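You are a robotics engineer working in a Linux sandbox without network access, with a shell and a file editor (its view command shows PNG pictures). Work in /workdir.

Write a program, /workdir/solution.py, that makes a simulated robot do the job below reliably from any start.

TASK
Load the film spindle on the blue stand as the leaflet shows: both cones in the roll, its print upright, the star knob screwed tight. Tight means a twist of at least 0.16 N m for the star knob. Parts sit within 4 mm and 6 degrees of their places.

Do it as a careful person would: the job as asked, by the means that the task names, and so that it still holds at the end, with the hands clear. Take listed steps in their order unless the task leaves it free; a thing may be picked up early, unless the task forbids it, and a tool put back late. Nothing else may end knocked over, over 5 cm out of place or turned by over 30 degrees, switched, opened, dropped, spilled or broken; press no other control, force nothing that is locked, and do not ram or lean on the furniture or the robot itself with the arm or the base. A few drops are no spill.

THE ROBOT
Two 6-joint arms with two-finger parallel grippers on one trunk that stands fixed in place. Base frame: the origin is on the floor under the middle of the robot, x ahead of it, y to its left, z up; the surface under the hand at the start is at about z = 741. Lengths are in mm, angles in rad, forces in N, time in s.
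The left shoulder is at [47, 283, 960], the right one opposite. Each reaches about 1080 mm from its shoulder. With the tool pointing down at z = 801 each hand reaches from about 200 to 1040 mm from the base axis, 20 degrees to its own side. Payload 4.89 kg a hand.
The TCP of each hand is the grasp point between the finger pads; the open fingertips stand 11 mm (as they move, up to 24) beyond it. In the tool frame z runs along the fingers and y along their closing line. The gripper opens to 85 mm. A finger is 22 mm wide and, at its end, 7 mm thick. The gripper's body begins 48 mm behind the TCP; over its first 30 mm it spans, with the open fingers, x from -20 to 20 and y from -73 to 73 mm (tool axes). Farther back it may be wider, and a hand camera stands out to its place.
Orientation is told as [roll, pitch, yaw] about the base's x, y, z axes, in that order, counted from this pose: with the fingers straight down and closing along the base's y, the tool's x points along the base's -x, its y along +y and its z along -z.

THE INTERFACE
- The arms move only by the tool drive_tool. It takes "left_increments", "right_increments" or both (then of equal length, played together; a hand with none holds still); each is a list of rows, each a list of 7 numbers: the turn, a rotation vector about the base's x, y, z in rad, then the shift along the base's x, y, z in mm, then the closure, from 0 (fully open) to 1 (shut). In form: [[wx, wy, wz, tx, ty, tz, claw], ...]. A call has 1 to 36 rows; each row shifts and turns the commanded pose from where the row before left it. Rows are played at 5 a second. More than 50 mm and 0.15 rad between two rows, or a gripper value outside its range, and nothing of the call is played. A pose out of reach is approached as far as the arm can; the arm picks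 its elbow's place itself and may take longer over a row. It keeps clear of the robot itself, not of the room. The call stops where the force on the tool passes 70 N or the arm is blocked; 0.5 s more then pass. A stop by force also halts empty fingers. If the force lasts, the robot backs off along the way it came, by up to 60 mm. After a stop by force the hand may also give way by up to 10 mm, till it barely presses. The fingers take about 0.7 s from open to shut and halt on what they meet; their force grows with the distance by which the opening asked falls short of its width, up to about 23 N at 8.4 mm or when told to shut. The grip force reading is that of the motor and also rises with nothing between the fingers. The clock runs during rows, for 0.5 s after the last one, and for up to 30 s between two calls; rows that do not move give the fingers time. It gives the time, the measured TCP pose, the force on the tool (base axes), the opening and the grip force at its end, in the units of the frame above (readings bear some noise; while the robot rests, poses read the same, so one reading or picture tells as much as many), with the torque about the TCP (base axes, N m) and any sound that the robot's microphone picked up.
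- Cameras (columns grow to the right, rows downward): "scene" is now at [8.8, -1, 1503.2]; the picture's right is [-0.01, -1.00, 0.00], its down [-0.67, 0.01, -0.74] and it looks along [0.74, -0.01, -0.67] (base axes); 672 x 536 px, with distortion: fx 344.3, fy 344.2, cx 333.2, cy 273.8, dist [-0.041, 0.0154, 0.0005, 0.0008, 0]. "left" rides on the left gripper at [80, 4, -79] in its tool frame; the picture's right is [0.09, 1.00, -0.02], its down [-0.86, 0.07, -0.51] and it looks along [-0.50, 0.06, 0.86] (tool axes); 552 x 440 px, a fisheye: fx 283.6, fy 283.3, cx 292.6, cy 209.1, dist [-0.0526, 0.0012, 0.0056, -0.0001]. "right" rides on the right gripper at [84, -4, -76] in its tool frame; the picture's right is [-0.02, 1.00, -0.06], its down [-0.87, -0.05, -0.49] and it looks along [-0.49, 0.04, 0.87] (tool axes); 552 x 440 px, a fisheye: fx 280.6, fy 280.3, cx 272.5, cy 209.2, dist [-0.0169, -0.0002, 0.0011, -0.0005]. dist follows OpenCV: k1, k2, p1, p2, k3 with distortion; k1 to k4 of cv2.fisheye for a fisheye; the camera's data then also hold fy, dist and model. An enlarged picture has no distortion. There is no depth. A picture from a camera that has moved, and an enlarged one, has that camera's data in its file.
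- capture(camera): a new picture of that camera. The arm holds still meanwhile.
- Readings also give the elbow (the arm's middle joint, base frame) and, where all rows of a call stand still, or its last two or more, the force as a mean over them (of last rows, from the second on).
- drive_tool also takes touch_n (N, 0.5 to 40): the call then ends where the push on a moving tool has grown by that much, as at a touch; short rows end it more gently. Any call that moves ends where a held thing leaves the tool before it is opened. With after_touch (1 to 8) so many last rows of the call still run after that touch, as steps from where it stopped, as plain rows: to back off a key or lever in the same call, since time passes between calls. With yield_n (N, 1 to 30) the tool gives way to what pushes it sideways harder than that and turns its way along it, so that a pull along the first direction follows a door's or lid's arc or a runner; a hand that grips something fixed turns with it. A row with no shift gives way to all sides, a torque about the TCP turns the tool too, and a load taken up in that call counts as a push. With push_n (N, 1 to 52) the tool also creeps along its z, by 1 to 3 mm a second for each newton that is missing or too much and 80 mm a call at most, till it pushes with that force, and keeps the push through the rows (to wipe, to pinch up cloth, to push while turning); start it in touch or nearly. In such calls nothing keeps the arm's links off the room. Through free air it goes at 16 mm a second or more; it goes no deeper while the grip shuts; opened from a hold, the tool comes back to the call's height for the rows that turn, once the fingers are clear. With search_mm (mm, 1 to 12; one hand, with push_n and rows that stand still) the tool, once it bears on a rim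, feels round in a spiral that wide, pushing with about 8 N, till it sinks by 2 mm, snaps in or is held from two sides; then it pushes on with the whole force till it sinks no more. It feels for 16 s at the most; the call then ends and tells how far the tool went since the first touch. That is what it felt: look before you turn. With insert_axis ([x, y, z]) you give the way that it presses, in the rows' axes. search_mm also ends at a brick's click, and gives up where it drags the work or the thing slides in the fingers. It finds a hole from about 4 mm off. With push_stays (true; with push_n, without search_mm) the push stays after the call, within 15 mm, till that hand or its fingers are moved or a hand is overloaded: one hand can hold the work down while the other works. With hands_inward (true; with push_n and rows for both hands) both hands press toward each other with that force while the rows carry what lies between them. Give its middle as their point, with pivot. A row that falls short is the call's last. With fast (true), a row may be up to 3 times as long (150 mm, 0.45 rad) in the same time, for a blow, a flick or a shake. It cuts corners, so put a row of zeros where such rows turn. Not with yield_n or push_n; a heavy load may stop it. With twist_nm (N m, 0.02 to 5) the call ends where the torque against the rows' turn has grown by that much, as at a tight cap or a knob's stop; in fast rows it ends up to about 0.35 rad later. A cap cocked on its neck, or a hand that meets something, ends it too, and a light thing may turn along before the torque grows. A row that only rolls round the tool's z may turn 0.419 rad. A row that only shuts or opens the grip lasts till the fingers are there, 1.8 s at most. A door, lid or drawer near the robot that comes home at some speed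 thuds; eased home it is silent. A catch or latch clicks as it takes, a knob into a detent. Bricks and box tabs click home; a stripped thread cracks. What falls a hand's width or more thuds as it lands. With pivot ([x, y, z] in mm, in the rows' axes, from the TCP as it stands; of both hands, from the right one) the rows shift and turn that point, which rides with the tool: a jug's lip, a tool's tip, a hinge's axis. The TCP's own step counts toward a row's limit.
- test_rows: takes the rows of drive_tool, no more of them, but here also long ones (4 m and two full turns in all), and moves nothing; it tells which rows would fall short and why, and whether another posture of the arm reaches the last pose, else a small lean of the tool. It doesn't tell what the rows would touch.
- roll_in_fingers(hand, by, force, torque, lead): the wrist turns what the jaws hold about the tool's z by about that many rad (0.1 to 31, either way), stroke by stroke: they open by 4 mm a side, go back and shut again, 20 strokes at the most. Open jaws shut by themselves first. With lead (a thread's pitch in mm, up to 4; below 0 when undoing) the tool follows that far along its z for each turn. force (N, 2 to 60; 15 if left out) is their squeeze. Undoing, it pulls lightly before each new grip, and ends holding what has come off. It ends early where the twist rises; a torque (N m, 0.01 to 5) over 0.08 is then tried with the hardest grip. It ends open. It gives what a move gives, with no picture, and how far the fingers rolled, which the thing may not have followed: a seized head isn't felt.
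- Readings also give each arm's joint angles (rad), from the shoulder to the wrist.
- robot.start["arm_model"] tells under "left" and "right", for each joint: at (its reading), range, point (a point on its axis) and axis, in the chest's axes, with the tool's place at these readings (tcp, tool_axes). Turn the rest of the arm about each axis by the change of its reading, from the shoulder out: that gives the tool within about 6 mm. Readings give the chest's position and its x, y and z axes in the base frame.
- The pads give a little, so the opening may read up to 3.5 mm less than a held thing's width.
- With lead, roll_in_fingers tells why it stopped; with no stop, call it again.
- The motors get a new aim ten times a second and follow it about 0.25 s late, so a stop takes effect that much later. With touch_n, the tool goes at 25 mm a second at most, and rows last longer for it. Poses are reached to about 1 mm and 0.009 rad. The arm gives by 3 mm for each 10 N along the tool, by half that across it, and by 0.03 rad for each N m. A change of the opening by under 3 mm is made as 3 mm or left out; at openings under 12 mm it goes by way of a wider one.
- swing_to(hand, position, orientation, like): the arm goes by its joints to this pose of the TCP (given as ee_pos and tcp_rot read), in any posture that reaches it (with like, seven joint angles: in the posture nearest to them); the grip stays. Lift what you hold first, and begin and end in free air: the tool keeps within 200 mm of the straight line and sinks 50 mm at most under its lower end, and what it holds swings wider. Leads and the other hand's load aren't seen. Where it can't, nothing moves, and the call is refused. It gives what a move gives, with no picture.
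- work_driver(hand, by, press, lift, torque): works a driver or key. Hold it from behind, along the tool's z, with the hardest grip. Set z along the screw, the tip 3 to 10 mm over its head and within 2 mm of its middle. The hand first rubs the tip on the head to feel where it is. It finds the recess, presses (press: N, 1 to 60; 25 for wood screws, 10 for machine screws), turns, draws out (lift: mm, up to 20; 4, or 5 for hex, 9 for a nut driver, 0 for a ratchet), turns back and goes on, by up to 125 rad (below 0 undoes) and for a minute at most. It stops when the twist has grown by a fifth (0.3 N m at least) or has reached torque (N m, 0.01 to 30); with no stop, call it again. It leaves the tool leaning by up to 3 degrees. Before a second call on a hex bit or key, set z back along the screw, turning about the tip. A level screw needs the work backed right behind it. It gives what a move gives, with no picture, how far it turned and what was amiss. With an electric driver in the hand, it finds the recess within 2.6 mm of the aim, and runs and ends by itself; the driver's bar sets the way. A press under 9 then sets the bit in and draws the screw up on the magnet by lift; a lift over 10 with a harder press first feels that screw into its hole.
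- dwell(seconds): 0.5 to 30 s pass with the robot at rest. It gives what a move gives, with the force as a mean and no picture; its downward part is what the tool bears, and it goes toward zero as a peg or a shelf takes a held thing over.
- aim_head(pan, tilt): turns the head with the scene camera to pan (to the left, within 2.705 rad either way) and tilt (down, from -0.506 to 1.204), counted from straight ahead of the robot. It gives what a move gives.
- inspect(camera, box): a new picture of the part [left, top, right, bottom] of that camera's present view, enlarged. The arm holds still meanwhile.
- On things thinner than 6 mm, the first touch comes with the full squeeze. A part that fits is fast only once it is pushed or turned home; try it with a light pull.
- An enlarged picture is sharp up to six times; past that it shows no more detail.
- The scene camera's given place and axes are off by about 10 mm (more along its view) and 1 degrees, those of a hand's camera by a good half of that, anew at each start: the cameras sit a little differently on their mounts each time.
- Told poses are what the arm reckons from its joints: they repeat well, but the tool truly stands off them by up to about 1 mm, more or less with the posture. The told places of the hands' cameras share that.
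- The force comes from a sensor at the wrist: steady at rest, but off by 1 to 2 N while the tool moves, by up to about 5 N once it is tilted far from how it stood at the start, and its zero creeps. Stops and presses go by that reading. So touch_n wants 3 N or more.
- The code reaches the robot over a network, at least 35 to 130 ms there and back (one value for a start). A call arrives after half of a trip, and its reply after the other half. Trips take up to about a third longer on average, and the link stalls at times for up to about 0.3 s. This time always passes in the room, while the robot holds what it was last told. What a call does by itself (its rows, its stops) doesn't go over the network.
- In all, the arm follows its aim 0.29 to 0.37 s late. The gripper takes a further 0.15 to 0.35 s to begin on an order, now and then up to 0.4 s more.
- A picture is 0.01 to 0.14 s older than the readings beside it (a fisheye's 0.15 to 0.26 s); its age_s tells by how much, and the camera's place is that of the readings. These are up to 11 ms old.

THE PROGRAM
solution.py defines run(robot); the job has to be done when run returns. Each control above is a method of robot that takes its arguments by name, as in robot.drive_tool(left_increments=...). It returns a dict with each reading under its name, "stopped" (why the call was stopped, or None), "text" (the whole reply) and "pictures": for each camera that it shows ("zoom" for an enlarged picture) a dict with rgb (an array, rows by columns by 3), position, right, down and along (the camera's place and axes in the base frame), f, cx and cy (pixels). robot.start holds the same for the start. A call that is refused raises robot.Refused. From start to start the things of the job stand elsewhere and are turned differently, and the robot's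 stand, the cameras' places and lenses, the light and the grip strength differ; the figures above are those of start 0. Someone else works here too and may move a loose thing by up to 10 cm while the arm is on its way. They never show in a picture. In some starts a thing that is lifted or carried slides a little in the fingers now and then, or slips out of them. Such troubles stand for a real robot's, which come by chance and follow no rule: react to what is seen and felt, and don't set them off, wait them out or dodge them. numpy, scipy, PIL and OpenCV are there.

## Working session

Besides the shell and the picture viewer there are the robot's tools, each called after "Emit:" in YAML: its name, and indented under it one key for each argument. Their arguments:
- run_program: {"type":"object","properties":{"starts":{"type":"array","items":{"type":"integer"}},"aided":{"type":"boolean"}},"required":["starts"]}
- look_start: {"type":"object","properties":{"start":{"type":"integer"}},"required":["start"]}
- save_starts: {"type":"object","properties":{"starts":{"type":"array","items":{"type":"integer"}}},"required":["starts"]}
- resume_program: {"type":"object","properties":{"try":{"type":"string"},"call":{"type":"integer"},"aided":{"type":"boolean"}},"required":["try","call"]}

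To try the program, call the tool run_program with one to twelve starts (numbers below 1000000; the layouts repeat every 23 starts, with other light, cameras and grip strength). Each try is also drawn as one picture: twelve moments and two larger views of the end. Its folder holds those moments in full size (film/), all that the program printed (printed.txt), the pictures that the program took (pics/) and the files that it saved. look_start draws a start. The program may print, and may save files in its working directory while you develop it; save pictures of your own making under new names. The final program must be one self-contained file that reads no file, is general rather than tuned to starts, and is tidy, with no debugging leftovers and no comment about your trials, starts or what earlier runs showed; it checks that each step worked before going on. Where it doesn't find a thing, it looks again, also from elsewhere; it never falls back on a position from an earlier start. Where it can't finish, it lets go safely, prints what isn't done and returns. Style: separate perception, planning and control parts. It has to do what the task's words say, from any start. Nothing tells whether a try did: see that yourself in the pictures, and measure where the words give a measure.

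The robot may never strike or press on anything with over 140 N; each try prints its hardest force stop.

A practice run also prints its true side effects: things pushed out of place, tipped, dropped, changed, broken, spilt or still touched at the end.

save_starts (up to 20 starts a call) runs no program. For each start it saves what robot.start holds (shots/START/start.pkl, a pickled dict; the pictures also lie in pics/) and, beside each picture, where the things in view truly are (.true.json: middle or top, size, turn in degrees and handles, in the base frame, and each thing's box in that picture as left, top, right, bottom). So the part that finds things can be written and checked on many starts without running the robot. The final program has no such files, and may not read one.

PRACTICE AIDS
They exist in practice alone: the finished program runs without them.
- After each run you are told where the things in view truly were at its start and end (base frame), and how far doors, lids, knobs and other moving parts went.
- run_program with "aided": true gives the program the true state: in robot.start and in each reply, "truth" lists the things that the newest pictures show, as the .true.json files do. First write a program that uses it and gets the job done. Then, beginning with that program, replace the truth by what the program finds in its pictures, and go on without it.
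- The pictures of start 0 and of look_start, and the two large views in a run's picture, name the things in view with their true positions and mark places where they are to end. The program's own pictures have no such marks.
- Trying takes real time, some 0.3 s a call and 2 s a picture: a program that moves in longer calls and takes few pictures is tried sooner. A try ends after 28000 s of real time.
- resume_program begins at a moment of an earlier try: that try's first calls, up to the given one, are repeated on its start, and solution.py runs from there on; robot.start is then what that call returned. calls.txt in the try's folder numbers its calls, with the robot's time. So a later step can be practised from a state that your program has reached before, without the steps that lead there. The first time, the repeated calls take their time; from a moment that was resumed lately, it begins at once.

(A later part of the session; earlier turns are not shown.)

```bash
cd /workdir && ls && cat build.sh && wc -l src/*.py && cat src/10_geometry.py src/20_fit.py
```

```text
__pycache__
build.sh
dev
exp
my
pics
runs
shots
solution.py
src
start0
tools
#!/bin/bash
cd /workdir; cat src/*.py "$@" > solution.py; python3 -m py_compile solution.py && wc -l solution.py
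  287 src/10_geometry.py
  141 src/20_fit.py
  143 src/22_find.py
   21 src/24_calib.py
   38 src/26_bench.py
  164 src/30_plan.py
  123 src/40_control.py
  367 src/50_job.py
 1284 total
"""Loads the film spindle on the blue stand in the leaflet's order.

Geometry    frames, and the shapes of the parts and of the hand
Perception  finds things by colour and measures them by fitting their edges
Planning    chooses arms, grasps and heights that are in reach and clear
Control     moves the arms, and runs and checks the steps of the job

Lengths are in mm, angles in rad, forces in N and torques in N m.
"""
from collections import namedtuple
from dataclasses import dataclass, replace
from functools import lru_cache
from itertools import product

import cv2
import numpy as np
from scipy.optimize import least_squares
from scipy.spatial.transform import Rotation

# =============================================================================
# Geometry
# =============================================================================

DEG = np.pi / 180
X, Y, UP = np.eye(3)
FINGERS_DOWN = np.diag([-1.0, 1.0, -1.0])


def turn(vector):
    return Rotation.from_rotvec(vector).as_matrix()


def turn_between(start, end):
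    return Rotation.from_matrix(end @ start.T).as_rotvec()


def norm(vectors):
    return np.linalg.norm(vectors, axis=-1)


def unit(vectors):
    return vectors / (norm(vectors)[..., None] + 1e-12)


def wrap(angle, period=2 * np.pi):
    return (angle + period / 2) % period - period / 2


def bearing(vector):
    return np.arctan2(vector[..., 1], vector[..., 0])


def ramp(value, zero, one):
    return np.clip((value - zero) / (one - zero), 0, 1)


def attitude(azimuth, lean=0.0):
    """The tool's axes with the fingers leaning from straight down toward azimuth."""
    return turn(UP * azimuth) @ turn(-Y * lean) @ FINGERS_DOWN


class Pose:
    """A rigid frame: its axes (the columns of rot) and its origin."""

    def __init__(self, rot=np.eye(3), pos=(0, 0, 0)):
        self.rot, self.pos = rot, np.array(pos, float)

    @staticmethod
    def of(shift_and_turn):
        return Pose(turn(shift_and_turn[3:6]), shift_and_turn[:3])

    def __matmul__(self, other):
        return Pose(self.rot @ other.rot, self.apply(other.pos))

    def inverse(self):
        return Pose(self.rot.T, -self.pos @ self.rot)

    def apply(self, points):
        return np.asarray(points) @ self.rot.T + self.pos

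    def local(self, points):
        return (points - self.pos) @ self.rot

    def shifted(self, shift):
        return Pose(self.rot, self.pos + shift)

    def at_height(self, z):
        return Pose(self.rot, (*self.pos[:2], z))

    def turned(self, vector, about):
        rot = turn(vector)
        return Pose(rot @ self.rot, about + rot @ (self.pos - about))

    def toward(self, other, share):
        rot = turn(turn_between(self.rot, other.rot) * share) @ self.rot
        return Pose(rot, self.pos + (other.pos - self.pos) * share)


def circle(angle):
    return np.ones_like(angle)


def star(angle):
    return 1 + 0.115 * np.cos(6 * angle)


def square(corner):
    """The outline of a square of half side 1 with rounded corners."""
    def outline(angle):
        off, flat = np.abs(wrap(angle, np.pi / 2)), 1 - corner
        middle = flat * (np.cos(off) + np.sin(off))
        arc = middle + np.sqrt(np.maximum(middle ** 2 - 2 * flat ** 2 + corner ** 2, 0))
        return np.where(np.tan(off) <= flat, 1 / np.cos(off), arc)
    return outline


SHARP_SQUARE = square(0.0)


class Layer(namedtuple("Layer", "z0 z1 r0 r1 outline", defaults=[circle])):
    """A slice of a shape between two heights, with its radius at each."""

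    def rim(self, z, angle):
        z, angle = np.broadcast_arrays(z, angle)
        radius = np.interp(z, self[:2], self[2:4]) * self.outline(angle)
        return np.stack([radius * np.cos(angle), radius * np.sin(angle), z], -1)

    def outside(self, points):
        """How far points lie outside the layer's wall."""
        return norm(points[..., :2]) - norm(self.rim(points[..., 2], bearing(points))[..., :2])


class Shape:
    """Layers round the z axis, the way up in which the part is fitted, and a bore."""

    def __init__(self, name, layers, bore=None, period=None):
        self.name, self.period = name, period
        self.layers = [Layer(*layer) for layer in layers]
        self.bore = bore and Layer(*bore)
        self.height = self.layers[-1].z1
        self.radius = max(max(layer.r0, layer.r1) for layer in self.layers)

    def hides(self, points, eye, slack=0.3):
        rays, hidden = eye - points + 1e-9, np.zeros(len(points), bool)
        nearest = -np.sum(points[:, :2] * rays[:, :2], 1) / norm(rays[:, :2]) ** 2
        for layer in self.layers:
            ends = (np.array([[layer.z0 + slack], [layer.z1 - slack]]) - points[:, 2]) / rays[:, 2]
            first, last = np.sort(ends, 0).clip(0, 1)
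            probes = points + np.stack([first, nearest.clip(first, last), last])[..., None] * rays
            solid = (last > first) & (layer.outside(probes) < -slack).any(0)
            if self.bore:
                solid &= (self.bore.outside(probes) > slack).any(0)
            hidden |= solid
        return hidden

    def edges(self, eye):
        """Points on the edges that show from eye, and the edges' directions there."""
        points, ahead, rings = [], [], set()
        around = np.arange(0, 360, 1.0) * DEG
        for layer in self.layers + ([self.bore] if self.bore else []):
            for z, radius in ((layer.z0, layer.r0), (layer.z1, layer.r1)):
                if (z, radius) not in rings:
                    rings.add((z, radius))
                    angles = np.linspace(0, 2 * np.pi, int(18 * radius ** 0.5), endpoint=False) + 0.03
                    points.append(layer.rim(z, angles))
                    ahead.append(layer.rim(z, angles + 0.005))
            if layer is not self.bore and layer.z1 - layer.z0 > 4:
                sides = wrap(bearing(layer.rim(layer.z0, around) - eye) - bearing(-eye))
                uprights = around[45::90] if layer.outline is SHARP_SQUARE else around[[sides.argmin(), sides.argmax()]]
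                heights = np.linspace(layer.z0, layer.z1, int(3.5 * (layer.z1 - layer.z0) ** 0.5))[1:-1]
                points += [layer.rim(heights, angle) for angle in uprights]
                ahead += [layer.rim(heights + 0.1, angle) for angle in uprights]
        points, ahead = np.vstack(points), np.vstack(ahead)
        shown = ~self.hides(points, eye)
        return points[shown], unit(ahead - points)[shown]


STAND = Shape("stand", [(0, 9, 76, 76, square(0.16)), (9, 27, 23, 23)],
              bore=(9, 27, 6.6, 6.6, SHARP_SQUARE), period=90 * DEG)
HOLDER = Shape("holder", [(0, 25, 38, 38, square(0.16))], period=90 * DEG)
SPINDLE = Shape("spindle", [(0, 18, 6, 6, SHARP_SQUARE), (18, 23, 12.5, 12.5), (23, 187, 6.65, 6.65),
                            (187, 189.3, 6.65, 4.4), (189.3, 205, 4.4, 4.4), (205, 207, 4.4, 3.5)],
                period=90 * DEG)
PULLEY = Shape("brass pulley", [(0, 2, 25.5, 25.5), (2, 5.65, 25.5, 22), (5.65, 9.3, 22, 25.5),
                                (9.3, 11.3, 25.5, 25.5)], bore=(0, 11.3, 7.5, 7.5))
PLATE = Shape("side plate", [(0, 11, 23.75, 23.75), (11, 20.5, 23.75, 32.75), (20.5, 23.7, 32.75, 32.75),
                             (23.7, 27.3, 64.5, 64.5), (27.3, 37, 19.75, 19.75)], bore=(0, 37, 7.5, 7.5))
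ROLL = Shape("film roll", [(0, 124, 50, 50)], bore=(0, 124, 36.3, 36.3))
DISC = Shape("red disc", [(0, 7.6, 21, 21)], bore=(0, 7.6, 7.5, 7.5))
KNOB = Shape("star knob", [(0, 9.3, 9.65, 9.65), (9.3, 21, 19.9, 19.9, star)],
             bore=(0, 21, 5.2, 5.2), period=60 * DEG)
LEAFLET = Shape("leaflet", [(0, 300, 270, 205, SHARP_SQUARE)])


@dataclass(frozen=True, eq=False)
class Thing:
    """A shape at a place, at some scale; support is the share of its edges that were seen."""
    shape: Shape
    pose: Pose
    scale: float = 1.0
    support: float = 0.0

    def on_axis(self, height):
        return self.pose.apply(UP * height * self.scale)

    @property
    def axis(self):
        return self.pose.rot[:, 2]

    @property
    def yaw(self):
        return bearing(self.pose.rot[:, 0])

    @property
    def middle(self):
        return self.on_axis(self.shape.height / 2)

    @property
    def bottom(self):
        return self.on_axis(0 if self.axis[2] > 0 else self.shape.height)

    @property
    def top(self):
        return 2 * self.middle - self.bottom

    def hides(self, points, eye):
        return self.shape.hides(self.pose.local(points) / self.scale, self.pose.local(eye) / self.scale)

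    def distance(self, points, far=60.0):
        """The least distance of any of the points, up to far."""
        local = self.pose.local(points) / self.scale
        local = local[(norm(local[:, :2]) < 1.42 * self.shape.radius + far)
                      & (np.abs(local[:, 2] - self.shape.height / 2) < self.shape.height / 2 + far)]
        for layer in self.shape.layers if len(local) else ():
            beyond = np.maximum(layer.z0 - local[:, 2], local[:, 2] - layer.z1)
            far = min(far, np.hypot(layer.outside(local).clip(0), beyond.clip(0)).min())
        return far

    def edges(self, eye):
        points, directions = self.shape.edges(self.pose.local(eye) / self.scale)
        return self.pose.apply(points * self.scale), directions @ self.pose.rot.T


def standing(shape, foot, scale, yaw=0.0, inverted=False):
    """The shape standing on the point foot."""
    pose = Pose(turn(UP * yaw), foot)
    if inverted:
        pose = pose @ Pose(turn(X * np.pi), UP * shape.height * scale)
    return Thing(shape, pose, scale)


def fingertip_reach(opening):
    """How far the fingertips stand beyond the TCP: they swing on links."""
    return 24 - 57.15 + np.sqrt(57.15 ** 2 - ((opening - 12) / 2) ** 2)


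class Hand(namedtuple("Hand", "pose opening")):
    """The gripper with its camera, as boxes in the tool frame."""

    def boxes(self):
        pad, tip = self.opening / 2, fingertip_reach(self.opening)
        finger = np.array([[(-11, pad, tip - 6), (11, pad + 7, tip)],
                           [(-11, pad, tip - 40), (11, pad + 14, tip - 6)],
                           [(-18, pad, -48), (18, pad + 32, tip - 40)],
                           [(-20, 0, -95), (20, max(pad + 32, 64), -45)]])
        body = [[(-38, -38, -190), (38, 38, -90)],
                [(-55, -25, -120), (65, 25, -83)],
                [(65, -18, -115), (100, 18, -80)]]
        return np.sort(np.concatenate([finger, finger * (1, -1, 1), body]), axis=1)

    def points(self):
        return self.pose.apply(self.skin(round(self.opening)))

    @staticmethod
    @lru_cache(maxsize=None)
    def skin(opening):
        points = []
        for low, high in Hand(Pose(), opening).boxes():
            grid = np.array(list(product(*map(np.linspace, low, high, ((high - low) // 14 + 2).astype(int)))))
            points.append(grid[((grid == low) | (grid == high)).any(1)])
        return np.vstack(points)

    def hides(self, points, eye):
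        points, eye = self.pose.local(points), self.pose.local(eye)
        boxes = self.boxes()[:8] + np.array([[-1.0], [1.0]]) * (2.0, -0.7, 2.0)
        ends = np.sort((boxes[:, :, None] - points) / (eye - points + 1e-9), axis=1)
        return (ends[:, 0].max(-1).clip(0, 1) < ends[:, 1].min(-1).clip(0, 1)).any(0)


# =============================================================================
# Perception
# =============================================================================

class View:
    """A picture and its camera; error is how far the camera truly sits from its told place."""

    def __init__(self, picture, error=Pose()):
        self.picture = picture
        axes = np.column_stack([picture[name] for name in ("right", "down", "along")])
        self.told = Pose(Rotation.from_matrix(axes).as_matrix(), picture["position"])
        self.camera = self.told @ error
        self.size = np.array(picture["rgb"].shape[1::-1])
        self.slopes, self.maps = {}, None

    def project(self, points):
        lens, local = self.picture, self.camera.local(points)
        flat, depth = local[..., :2], np.maximum(local[..., 2:], 1.0)
        if lens.get("model") == "fisheye":
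            angle = np.arctan2(norm(flat)[..., None], depth)
            flat = unit(flat) * angle * np.polyval([*lens["dist"][::-1], 1], angle ** 2)
        else:
            k1, k2 = lens.get("dist", (0, 0))[:2]
            flat = flat / depth
            flat = flat * np.polyval([k2, k1, 1], norm(flat)[..., None] ** 2)
        return flat * (lens["f"], lens.get("fy", lens["f"])) + (lens["cx"], lens["cy"])

    def shows(self, points):
        pixels = self.project(points)
        return ((pixels > 3) & (pixels < self.size - 4)).all(-1)

    def pixel_size(self, point):
        return self.camera.local(point)[2] / self.picture["f"]

    def sample(self, image, points):
        """What an image of this view holds at a grid of points."""
        return cv2.remap(image, self.project(points).astype(np.float32), None, cv2.INTER_LINEAR)

    def edge_strength(self, pixels, normals, offsets, blur):
        """How clearly an edge runs across each normal at each offset; about 1 is faint."""
        blur = round(float(np.clip(blur, 0.9, 12)), 1)
        if blur not in self.slopes:
            smooth = cv2.GaussianBlur(np.sqrt(self.picture["rgb"].astype(np.float32) + 12), (0, 0), blur)
            slopes = [cv2.Sobel(smooth, -1, 1 - k, k, scale=blur / 8) for k in (0, 1)]
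            grain = np.median(norm(slopes[0][::5, ::5]))
            self.slopes[blur] = [slope / max(3.5 * grain, 0.12) for slope in slopes]
        grid = (pixels[:, None] + offsets[:, None] * normals[:, None]).astype(np.float32)
        du, dv = (cv2.remap(slope, grid, None, cv2.INTER_LINEAR) for slope in self.slopes[blur])
        nu, nv = normals.T[..., None, None]
        return np.maximum(norm(du * nu + dv * nv) - 1.5 * norm(dv * nu - du * nv), 0)


class EdgeFit:
    """Lays a thing's edges on those in a view.

    spread tells how unsure the guess is: shifts along and turns about the axes
    of frame, then the scale. The unknowns are counted in units of their spread.
    """

    def __init__(self, view, guess, frame, spread, blockers=()):
        self.view, self.guess, self.frame, self.blockers = view, guess, frame, blockers
        self.spread = np.diag(spread)[np.array(spread) > 0]
        self.unknowns = np.zeros(len(self.spread))
        self.pixel = view.pixel_size(guess.middle)

    def moved(self, points, unknowns):
        change = unknowns @ self.spread
        return (self.frame @ Pose.of(change)).apply(self.frame.local(points) * (1 + change[6]))

    def thing(self):
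        change = self.unknowns @ self.spread
        pose = Pose(turn(self.frame.rot @ change[3:6]) @ self.guess.pose.rot,
                    self.moved(self.guess.pose.pos, self.unknowns))
        return replace(self.guess, pose=pose, scale=self.guess.scale * (1 + change[6]))

    def outline(self):
        """The edges' pixels, their normals, and how each unknown moves them along these."""
        thing, eye = self.thing(), self.view.camera.pos
        points, directions = thing.edges(eye)
        shown = self.view.shows(points)
        for blocker in self.blockers:
            shown &= ~blocker.hides(points, eye)
        points, directions = points[shown], directions[shown]
        pixels = self.view.project(points)
        normals = unit(self.view.project(points + 0.1 * directions) - pixels)[:, ::-1] * (1, -1)
        guessed = self.guess.pose.apply(thing.pose.local(points) * self.guess.scale / thing.scale)
        rates = [np.sum((self.view.project(self.moved(guessed, self.unknowns + step)) - pixels) * normals, 1) / 0.01
                 for step in 0.01 * np.eye(len(self.unknowns))]
        return pixels, normals, np.array(rates).T

    def search(self, pixels, normals, rates, share):
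        """Tries many changes at once, closing in on those that meet the most edges."""
        reach = max(2.5 * share * np.percentile(norm(rates), 90), 4)
        step = reach / 40
        strength = self.view.edge_strength(pixels, normals, np.arange(-50, 51) * step, step)
        merit = cv2.GaussianBlur(cv2.dilate(strength / (strength + 2), np.ones((1, 3))), (9, 1), 1.5)
        merit[:, [0, -1]] = 0
        random, count = np.random.default_rng(0), len(self.unknowns)
        best = np.zeros((1, count))
        for width in (1.1, 0.3, 0.12, 0.05):
            tries = best[random.integers(len(best), size=1500)] + random.normal(0, width * share, (1500, count))
            tries = np.vstack([best, tries])
            places = np.rint(tries @ rates.T / step + 50).astype(int).clip(0, 100)
            scores = merit[np.arange(len(rates)), places].mean(1) - 0.003 * norm(self.unknowns + tries) ** 2
            best = tries[np.argsort(-scores)[:25]]
        self.unknowns = self.unknowns + best[0]

    def refine(self, pixels, normals, rates, reach):
        """Draws the edges onto the nearest clear ones; gives the share that then agree."""
        offsets = np.linspace(-2, 2, 41) * reach
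        strength = self.view.edge_strength(pixels, normals, offsets, 0.2 / self.pixel)
        peak = (strength > np.roll(strength, 1, 1)) & (strength >= np.roll(strength, -1, 1)) & (strength > 0.8)
        peak[:, [0, -1]] = False
        liking = peak * np.sqrt(strength) * np.exp(-0.5 * (offsets / reach) ** 2)
        rows, chosen = np.arange(len(rates)), liking.argmax(1)
        gaps, trust = offsets[chosen], peak[rows, chosen] * ramp(strength[rows, chosen], 0.5, 2)
        noise, step = max(0.5 / self.pixel, 1.5), np.zeros(len(self.unknowns))
        for _ in range(6):
            weights = trust / (1 + ((gaps - rates @ step) / (0.5 * reach)) ** 2) ** 2 / noise ** 2
            weighted = rates.T * weights
            step = np.linalg.solve(weighted @ rates + np.eye(len(step)), weighted @ gaps - self.unknowns)
        self.unknowns = self.unknowns + step
        return float(np.mean(trust * (np.abs(gaps - rates @ step) < reach)))

    def solve(self):
        support, fine = 0.0, max(0.5 / self.pixel, 0.9)
        stages = [(self.search, 1.0), (self.search, 0.3)] + [(self.refine, k * fine) for k in (2.5, 1.5, 1, 1)]
        for stage, width in stages:
            outline = self.outline()
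            if len(outline[0]) < 25:
                return replace(self.guess, support=0.0)
            support = stage(*outline, width)
        return replace(self.thing(), support=support)


def fit_standing(view, guess, shift, height=0.0, tilt=0.0, yaw=3 * DEG, scale=0.0, blockers=()):
    """Measures a thing that stands about upright, given how unsure each figure is."""
    spread = [shift, shift, height, tilt, tilt, yaw if guess.shape.period else 0, scale]
    return EdgeFit(view, guess, Pose(pos=guess.bottom), spread, blockers).solve()
```

```bash
cd /workdir && cat src/22_find.py src/24_calib.py src/26_bench.py
```

```text
def colour_maps(view, table_points):
    """For each colour of the job, how well each pixel matches it (0 to 1).

    The picture is first balanced on the green of the work top, seen at table_points.
    """
    smooth = cv2.GaussianBlur(view.picture["rgb"], (0, 0), 1.0).astype(np.float32) + 1
    columns, rows = view.project(table_points[view.shows(table_points)]).astype(int).T
    seen = smooth[rows, columns] if len(rows) else smooth.reshape(-1, 3)
    greenness = seen[:, 1] / seen[:, ::2].max(1)
    top = np.median(seen[greenness >= np.percentile(greenness, 50)], 0)
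    hue, saturation, value = cv2.split(cv2.cvtColor(smooth / top * np.float32([0.83, 1, 0.85]), cv2.COLOR_RGB2HSV))

    def tint(middle, width, least):
        return ramp(np.abs(wrap(hue - middle, 360)), width + 10, width) * ramp(saturation, 0.7 * least, least)

    table = tint(127, 40, 0.12) * ramp(value, 0.25, 0.4) * ramp(value, 1.5, 1.35) * ramp(smooth.min(2), 240, 225)
    return {"table": table, "blue": tint(218, 26, 0.3) * ramp(value, 0.3, 0.5),
            "red": tint(2, 23, 0.5), "yellow": tint(43, 23, 0.53), "wood": tint(30, 20, 0.22),
            "black": (1 - table) * ramp(value, 0.85, 0.7) * ramp(saturation, 0.55, 0.4),
            "white": (1 - table) * ramp(value, 0.85, 1.05) * ramp(saturation, 0.36, 0.26)}


class Ground:
    """A level grid over a region, on which pictures are seen as from straight above."""
    CELL = 2.0

    def __init__(self, corners):
        low, high = np.min(corners, 0), np.max(corners, 0)
        self.xy = np.stack(np.meshgrid(*(np.arange(low[k], high[k], self.CELL) for k in (0, 1))), -1)
        self.region = self.within(corners)

    def within(self, corners):
        cells = np.rint((np.asarray(corners)[:, :2] - self.xy[0, 0]) / self.CELL).astype(np.int32)
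        return cv2.fillConvexPoly(np.zeros(self.xy.shape[:2], np.uint8), cv2.convexHull(cells), 1) > 0

    def points(self, z):
        return np.dstack([self.xy, np.full(self.xy.shape[:2], z)])

    def colour(self, views, name, z):
        points = self.points(z)
        for view in views:
            view.maps = view.maps or colour_maps(view, points[self.region][::7])
        return np.max([view.sample(view.maps[name], points) for view in views], 0)

    def ring_mean(self, values, inner, outer):
        steps = np.arange(-(outer // self.CELL), outer // self.CELL + 1) * self.CELL
        radius = np.hypot(*np.meshgrid(steps, steps))
        ring = ((radius >= inner) & (radius <= outer)).astype(np.float32)
        return cv2.filter2D(values, -1, ring / ring.sum(), borderType=cv2.BORDER_CONSTANT)

    def largest_patch(self, mask):
        """The places on the border of the largest patch in mask, or None."""
        mask = cv2.morphologyEx((mask & self.region).astype(np.uint8), cv2.MORPH_OPEN, np.ones((3, 3)))
        borders = cv2.findContours(mask, cv2.RETR_EXTERNAL, cv2.CHAIN_APPROX_NONE)[0]
        if not borders:
            return None
        columns, rows = max(borders, key=cv2.contourArea)[:, 0].T
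        return self.xy[rows, columns]


def find_table(view, z):
    """The corners of the work top ahead of the robot."""
    ground = Ground(list(product((300, 1300), (-900, 900))))
    border = ground.largest_patch(ground.colour([view], "table", z) > 0.5)
    return None if border is None else cv2.convexHull(border.astype(np.float32))[:, 0]


def find_leaflet(views, table, z):
    """The leaflet, as a block behind the edge on which it stands, or None."""
    ground = Ground(table)
    paper = cv2.morphologyEx(ground.colour(views, "white", z), cv2.MORPH_CLOSE, np.ones((5, 5)))
    border = ground.largest_patch(paper > 0.4)
    if border is None or np.ptp(border[:, 1]) < 200:
        return None
    across = np.unique(border[:, 1])
    front = np.array([border[border[:, 1] == y, 0].min() for y in across])
    on_line = max((np.abs(front - front[k] - slope * (across - across[k])) < 5
                   for k in range(0, len(across), 5) for slope in np.arange(-0.6, 0.6, 0.02)), key=np.sum)
    line, middle = np.polyfit(across[on_line], front[on_line], 1), np.mean(np.percentile(across[on_line], (2, 98)))
    back = unit(np.array([1, -line[0], 0]))
    return standing(LEAFLET, (np.polyval(line, middle), middle, z) + back * LEAFLET.radius, 1.0, bearing(back))


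# How a resting thing shows from above: its colour fills one ring, at that height, and not the other.
Look = namedtuple("Look", "shape inverted colour height filled empty")
LOOKS = [
    Look(STAND, False, "blue", 9, (0, 80), (105, 120)),
    Look(HOLDER, False, "wood", 15, (0, 42), (60, 72)),
    Look(ROLL, False, "white", 124, (38, 48), (0, 32)),
    Look(PLATE, False, "black", 26, (0, 64), (67, 78)),
    Look(PLATE, True, "black", 12, (0, 64), (67, 78)),
    Look(PULLEY, False, "yellow", 6, (8, 26), (31, 40)),
    Look(DISC, False, "red", 4, (8, 21), (25, 33)),
    Look(KNOB, False, "yellow", 15, (6, 21), (29, 37)),
    Look(KNOB, True, "yellow", 6, (6, 21), (29, 37)),
]


def yaw_from_patch(shape, offsets, weights):
    """The turn of a square or a star, from where its colour reaches out."""
    if not shape.period:
        return 0.0
    order, angles = round(2 * np.pi / shape.period), np.arange(360) * DEG
    own = np.sum(max(shape.layers, key=lambda layer: layer.r0).outline(angles) * np.exp(1j * order * angles))
    near = np.abs(norm(offsets) / shape.radius - 1.1) < 0.35
    return np.angle(np.sum(weights[near] * np.exp(1j * order * bearing(offsets[near]))) / own) / order


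def best_view(views, thing):
    return min(views, key=lambda view: norm(view.project(thing.middle) - view.size / 2))


def fit_spindle(view, holder, blockers=()):
    """The spindle as it stands in its holder, the foot square with it."""
    guess = standing(SPINDLE, holder.on_axis(HOLDER.height - SPINDLE.layers[0].z1), holder.scale, holder.yaw)
    return fit_standing(view, guess, 0.5, tilt=0.5 * DEG, yaw=0, blockers=[holder, *blockers])


def find_things(views, ground, z, scale, looks=LOOKS, blockers=()):
    """The things that rest at height z within the ground's region, clearest first."""
    found = []
    for look in looks:
        colour = ground.colour(views, look.colour, z + look.height * scale)
        match = (ground.ring_mean(colour, *np.multiply(look.filled, scale))
                 - ground.ring_mean(colour, *np.multiply(look.empty, scale))) * ground.region
        for _ in range(4):
            if match.max() < 0.45:
                break
            foot = np.append(ground.xy[np.unravel_index(match.argmax(), match.shape)], z)
            offsets = ground.xy - foot[:2]
            guess = standing(look.shape, foot, scale, yaw_from_patch(look.shape, offsets, colour), look.inverted)
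            thing = fit_standing(best_view(views, guess), guess, 3, tilt=0.5 * DEG, yaw=5 * DEG, scale=0.03, blockers=blockers)
            found.append((thing.support + 0.3 * match.max(), thing))
            match[norm(offsets) < 1.5 * look.shape.radius] = 0
    things = []
    for _, thing in sorted(found, key=lambda each: -each[0]):
        apart = (norm(thing.bottom - other.bottom) > 0.6 * (thing.shape.radius + other.shape.radius) for other in things)
        if thing.support > 0.4 and all(apart):
            things.append(thing)
    spindles = [fit_spindle(best_view(views, thing), thing, blockers) for thing in things if thing.shape is HOLDER]
    return things + [spindle for spindle in spindles if spindle.support > 0.25]


def calibrate(sightings, guess):
    """A hand camera's mounting error and the stand, from sightings (view, stand as fitted in it)."""
    face = STAND.layers[0].z1

    def unpack(unknowns):
        shift, yaw, scale = unknowns[6:9], unknowns[9], unknowns[10]
        return Pose.of(unknowns), standing(STAND, guess.bottom + shift, guess.scale + scale, guess.yaw + yaw)

    def misfit(unknowns):
        error, stand = unpack(unknowns)
        terms = [unknowns / ([5] * 3 + [0.6 * DEG] * 3 + [30, 30, 15, 5 * DEG, 0.05])]
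        for view, seen in sightings:
            camera = view.told @ error
            place = camera.apply(view.camera.local(seen.on_axis(face)) * stand.scale / seen.scale)
            axes = camera.rot @ view.camera.rot.T @ seen.pose.rot
            terms += [(place - stand.on_axis(face)) / 0.5, turn_between(stand.pose.rot, axes) / (0.25 * DEG)]
        return np.concatenate(terms)

    return unpack(least_squares(misfit, np.zeros(11), x_scale="jac", loss="soft_l1", f_scale=2).x)


class Bench:
    """What is known of the table and the things on it."""

    def __init__(self):
        self.z, self.scale = 741.0, 1.0
        self.table = self.leaflet = self.stand = None
        self.loose, self.stack = [], []

    def things(self):
        return [thing for thing in [self.leaflet, self.stand] + self.loose + self.stack if thing]

    def travel_height(self, hang=0.0):
        """The TCP's height at which the fingers, and what hangs so far under them, pass over the spindle."""
        return self.z + (STAND.bore.z0 + SPINDLE.height + hang) * self.scale + 46

    def ground(self, around=None, reach=0.0):
        """The free table top, or its part within reach of a point."""
        ground = Ground(self.table if around is None else around[:2] + reach * np.array(list(product((-1, 1), repeat=2))))
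        ground.region &= ground.within(self.table)
        if self.leaflet:
            ground.region &= LEAFLET.layers[0].outside(self.leaflet.pose.local(ground.points(self.z))) > 0
        return ground

    def each(self, shape):
        return [thing for thing in self.loose if thing.shape is shape]

    def note(self, seen):
        """Takes in things just seen, clearest first; those not seen are kept where they last were."""
        for shape in {thing.shape for thing in seen}:
            count = (2 if shape is PLATE else 1) - sum(thing.shape is shape for thing in self.stack)
            new, old = [thing for thing in seen if thing.shape is shape][:count], self.each(shape)
            old.sort(key=lambda thing: -min((norm(thing.middle - other.middle) for other in new), default=0))
            self.loose = [thing for thing in self.loose if thing not in old] + (new + old)[:count]

    def forget(self, thing):
        self.loose = [other for other in self.loose if other is not thing]
```

```bash
cd /workdir && cat src/30_plan.py src/40_control.py
```

```text
# =============================================================================
# Planning
# =============================================================================

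# With this lean the spindle passes by the hand while a part goes all the way down it.
FULL_LEAN = 42 * DEG
LEAST_CLEARANCE, AMPLE_CLEARANCE = 3, 30


@dataclass(frozen=True)
class Step:
    """A step of the leaflet, with the grip for its part."""
    name: str
    shape: Shape
    seat: float          # height of the part's underside over the table, once fitted
    width: float         # between the pads
    tips: float          # height of the fingertips over the part's underside
    leans: tuple
    inverted: bool = False
    aside: float = 0.0   # of the grip from the part's axis

    def grasp(self, foot, scale, azimuth, lean, wall=1):
        """The tool's pose on the part standing at foot."""
        rot, corner = attitude(azimuth, lean), 11 * lean / FULL_LEAN
        point = foot + UP * (self.tips * scale + (11 - corner) * np.sin(lean)) + rot[:, 1] * wall * self.aside * scale
        return Pose(rot, point - rot @ (corner, 0, fingertip_reach(self.width * scale)))

    @property
    def opening(self):
        return self.width + 22


ANY_LEAN = (0.0, 20 * DEG, FULL_LEAN)
STEPS = [
    Step("spindle", SPINDLE, 9, 13.3, 115, (FULL_LEAN,)),
    Step("brass pulley", PULLEY, 32, 51, 1.5, (FULL_LEAN,)),
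    Step("lower plate", PLATE, 43.5, 47.5, 26.5, (FULL_LEAN,), inverted=True),
    Step("film roll", ROLL, 57, 20, 98, (FULL_LEAN,), aside=41),
    Step("upper plate", PLATE, 157, 39.5, 28.5, ANY_LEAN),
    Step("red disc", DISC, 194, 42, 1.2, ANY_LEAN),
    Step("star knob", KNOB, 201.6, 41, 6, (0.0,)),
]


class ArmModel:
    """Where an arm reaches with its elbow up, and where its forearm and wrist then are."""
    LINK_RADIUS = 45

    def __init__(self, model, chest):
        points, axes = np.array(model["point"]), np.array(model["axis"])
        self.base, self.ranges = points[0] + chest, np.array(model["range"])
        self.upper, self.fore = (norm(np.cross(points[b] - points[a], axes[1])) for a, b in ((1, 3), (3, 4)))
        self.aside = (points[5] - points[0]) @ axes[1]
        self.wrist = norm(points[6] - points[5])
        self.tool = (model["tcp"] - points[5]) @ np.array(model["tool_axes"])[2]

    def heading(self, point):
        out = (point - self.base)[:2]
        return bearing(out) - np.arcsin(np.clip(self.aside / norm(out), -1, 1))

    def posture(self, pose):
        """The elbow's bend, the wrist's roll and points along the links; None out of reach."""
        along = pose.rot[:, 2]
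        wrist = pose.pos - self.tool * along
        forward, left, _ = turn(UP * self.heading(wrist)).T
        link = unit(np.cross(along, left))
        knee = wrist - self.wrist * link
        out, up = (knee - self.base) @ forward, (knee - self.base) @ UP
        bend = np.arccos(np.clip((out ** 2 + up ** 2 - self.upper ** 2 - self.fore ** 2)
                                 / (2 * self.upper * self.fore), -1, 1))
        shoulder = np.arctan2(out, up) - np.arctan2(self.fore * np.sin(bend), self.upper + self.fore * np.cos(bend))
        roll = np.arctan2(np.cross(link, pose.rot[:, 0]) @ along, -link @ pose.rot[:, 0])
        angles = np.array([shoulder, bend, shoulder + bend + np.arctan2(link @ UP, link @ forward), roll])
        low, high = self.ranges[[1, 3, 4, 6]].T
        if bend < 0.2 or abs(along @ left) > 0.85 or np.any((angles < low + 0.1) | (angles > high - 0.1)):
            return None
        elbow = self.base + self.upper * (np.sin(shoulder) * forward + np.cos(shoulder) * UP)
        spans = [(elbow, knee - self.aside * left), (knee - 1.15 * self.aside * left, knee),
                 (knee - 25 * link, wrist), (wrist - 25 * along, wrist + 70 * along)]
        return Posture(bend, roll, np.vstack([np.linspace(*span, int(norm(span[1] - span[0]) / 30)) for span in spans]))


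Posture = namedtuple("Posture", "bend roll links")
Grip = namedtuple("Grip", "side azimuth lean wall goal_azimuth")


class Planner:
    """Rates poses and ways of the arms against the things on the bench."""

    def __init__(self, start, bench):
        self.bench = bench
        self.arms = {side: ArmModel(model, start["chest position"]) for side, model in start["arm_model"].items()}

    def clearance(self, side, poses, opening, spared=()):
        """The least room round hand and forearm at these poses; -1 if one is out of reach."""
        postures = [self.arms[side].posture(pose) for pose in poses]
        if not all(postures):
            return -1
        hand = np.vstack([Hand(pose, opening).points() for pose in poses])
        links = np.vstack([posture.links for posture in postures])
        room = links[:, 2].min() - ArmModel.LINK_RADIUS - self.bench.z
        for thing in self.bench.things():
            if thing not in spared:
                room = min(room, thing.distance(hand), thing.distance(links, 100) - ArmModel.LINK_RADIUS)
        return room

    def cost(self, side, pose, opening, spared=(), hang=0.0):
        """How awkward it is to come down to a pose from the travelling height."""
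        rise = max(self.bench.travel_height(hang) - pose.pos[2], 0)
        poses = [pose.shifted(UP * min(lift, rise)) for lift in (0, 25, 70, rise)]
        room = self.clearance(side, poses, opening, spared)
        if room < LEAST_CLEARANCE:
            return np.inf
        low, high = (self.arms[side].posture(poses[k]) for k in (0, -1))
        if abs(low.roll) > 100 * DEG:
            return np.inf
        return (6 * ramp(room, AMPLE_CLEARANCE, 0) ** 2 + 2 * ramp(high.bend, 0.8, 0.2) ** 2
                + 0.3 * low.roll ** 2 + 0.2 * self.arms[side].heading(pose.pos) ** 2)

    def transfer(self, step, thing, goal, goal_yaw=None, leans=None):
        """The best grip for taking thing to stand at goal, or None."""
        bench, options = self.bench, []
        keyed, lobed = goal_yaw is not None, thing.shape is KNOB and thing.axis[2] > 0
        pitch = KNOB.period if lobed else 15 * DEG
        azimuths = wrap(thing.yaw * lobed + np.arange(0, 2 * np.pi - 0.01, pitch))
        goal_azimuths = wrap(np.arange(0, 360, 15) * DEG + (goal_yaw - thing.yaw if keyed else 0))
        change = wrap(goal_azimuths - azimuths[:, None])
        fits = np.abs(wrap(thing.yaw + change - goal_yaw, thing.shape.period)) < 0.01 if keyed else True
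        for side, lean, wall in product(self.arms, leans or step.leans, (1, -1) if step.aside else (1,)):
            def costs(foot, choices, spared):
                return np.array([self.cost(side, step.grasp(foot, thing.scale, azimuth, lean, wall), step.opening,
                                           spared, step.tips) for azimuth in choices])
            total = (costs(thing.bottom, azimuths, [thing])[:, None] + 0.2 * change ** 2 + lean
                     + costs(goal, goal_azimuths, [thing, bench.stand] + bench.stack) + np.where(fits, 0, np.inf))
            first, last = np.unravel_index(total.argmin(), total.shape)
            options.append((total.min(), Grip(side, azimuths[first], lean, wall, goal_azimuths[last])))
        cost, grip = min(options, key=lambda option: option[0])
        return grip if np.isfinite(cost) else None

    def viewpoint(self, side, target, azimuth, lean, distance):
        """A clear pose, as near to that asked as may be, from which the hand's camera sees target; or None."""
        options = []
        for farther, swing, tip in product((0, 50, 110), (0, 20, -20, 45, -45), (0, 15, 30)):
            rot = attitude(azimuth + swing * DEG, lean + tip * DEG)
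            seen = np.array([82, 0, -78]) + (distance + farther) * (turn(-Y * 14 * DEG) @ UP)
            options.append((farther / 60 + abs(swing) / 25 + tip / 12, Pose(rot, target - rot @ seen)))
        for _, pose in sorted(options, key=lambda option: option[0]):
            if self.cost(side, pose, 85) < 2.5:
                return pose
        return None

    def route(self, side, start, end, opening, hang=None):
        """The corners of a way between two poses: direct if that is amply clear, else over all things."""
        between = [start.toward(end, share) for share in np.linspace(0, 1, 9)]
        rolls = [posture.roll for posture in map(self.arms[side].posture, (start, end)) if posture]
        spin = rolls[-1] - rolls[0] if rolls else 0.0
        if hang is None and abs(spin) < 2 and self.clearance(side, between, opening) > 45:
            return [end]
        height = self.bench.travel_height(hang or 0.0)
        up, over = (pose.at_height(max(pose.pos[2], height)) for pose in (start, end))
        halfway = [Pose(up.rot @ turn(-UP * spin / 2), (up.pos + over.pos) / 2)] if abs(spin) >= 2 else []
        return [up, *halfway, over, end]


# =============================================================================
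# Control
# =============================================================================

class Trouble(Exception):
    """A step did not go as planned."""


class Link:
    """The robot's controls, with the newest readings kept."""

    def __init__(self, robot):
        self.robot, self.readings = robot, dict(robot.start)

    def call(self, control, **arguments):
        try:
            reply = getattr(self.robot, control)(**arguments)
        except self.robot.Refused as refusal:
            raise Trouble(f"the robot refused {control}: {refusal}") from refusal
        self.readings.update(reply)
        return reply


class Camera:
    """One of the robot's cameras; carrier gives the pose of what it rides on."""

    def __init__(self, link, name, carrier=Pose):
        self.link, self.name, self.carrier, self.error = link, name, carrier, Pose()
        self.keep(link.readings["pictures"][name])

    def keep(self, picture):
        self.lens, self.mount = picture, self.carrier().inverse() @ View(picture).told

    def capture(self):
        self.keep(self.link.call("capture", camera=self.name)["pictures"][self.name])
        return View(self.lens, self.error)

    def zoom(self, points, margin=0.0):
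        """An enlarged view of the points and what lies within margin of them."""
        whole = View(self.lens)
        whole.camera = self.carrier() @ self.mount @ self.error
        around = margin * unit(np.array(list(product((-1.0, 0.0, 1.0), repeat=3))))
        pixels = whole.project((np.reshape(points, (-1, 1, 3)) + around).reshape(-1, 3))
        low = np.clip(pixels.min(0), 0, whole.size - 40)
        high = np.clip(pixels.max(0), low + 40, whole.size)
        reply = self.link.call("inspect", camera=self.name, box=[int(edge) for edge in (*low, *high)])
        return View(reply["pictures"]["zoom"], self.error)


class Arm:
    """An arm with its gripper and camera. All moves aim at absolute poses."""

    def __init__(self, link, side):
        self.link, self.side, self.closure = link, side, 0.0
        self.camera = Camera(link, side, lambda: self.pose)
        self.held = None  # the thing in the fingers, placed in the tool frame

    def reading(self, name):
        return np.array(self.link.readings[f"{self.side}_{name}"], float)

    @property
    def pose(self):
        return Pose(Rotation.from_euler("xyz", self.reading("tcp_rot")).as_matrix() @ FINGERS_DOWN, self.reading("ee_pos"))

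    @property
    def hand(self):
        return Hand(self.pose, float(self.reading("grip_width")))

    @property
    def load(self):
        return replace(self.held, pose=self.pose @ self.held.pose)

    def hold(self, thing):
        self.held = replace(thing, pose=self.pose.inverse() @ thing.pose)

    def play(self, rows, **guards):
        """Plays rows of turn and shift; gives why they were stopped, or None."""
        for first in range(0, len(rows), 36):
            chunk = [[*map(float, row), self.closure] for row in rows[first:first + 36]]
            stopped = self.link.call("drive_tool", **{f"{self.side}_increments": chunk}, **guards)["stopped"]
            if self.held and (self.hand.opening < 5 or "left the tool" in (stopped or "")):
                name, self.held = self.held.shape.name, None
                raise Trouble(f"the {name} slipped out of the fingers")
            if stopped:
                return stopped
        return None

    def rows(self, targets, stride, eased):
        rows, start = [], self.pose
        for target in targets:
            change = np.concatenate([turn_between(start.rot, target.rot), target.pos - start.pos])
            count = int(np.ceil(max(norm(change[:3]) / 0.14, norm(change[3:]) / stride)))
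            shares = np.array([0.3, 0.7] + [1.0] * (count - 2) + [0.7, 0.3] if eased and count > 1 else [1.0] * count)
            rows += [change * share / shares.sum() for share in shares]
            start = target
        return rows

    def move(self, *targets, stride=45):
        """Goes through free air by way of the targets and comes to rest at the last."""
        stopped = self.play(self.rows(targets, stride, True) + [np.zeros(6)] * 2)
        if stopped or norm(self.pose.pos - targets[-1].pos) > 8:
            raise Trouble(f"the {self.side} arm did not get where it should ({stopped or 'it fell short'})")

    def settle(self, target, within=0.35):
        """Moves to target and takes out what error is left."""
        for _ in range(3):
            self.move(target, stride=20)
            if norm((self.pose.pos - target.pos)[:2]) < within:
                break

    def feel(self, target, force, stride=5):
        """Goes toward target till it meets that force; tells whether it did."""
        return self.play(self.rows([target], stride, False) + [np.zeros(6)], touch_n=force) is not None

    def open(self, opening):
        self.held, self.closure = None, float(np.clip(1 - opening / 85, 0, 1))
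        self.play([np.zeros(6)] * 2)

    def shut(self):
        self.closure = 1.0
        self.play([np.zeros(6)] * 3)
```

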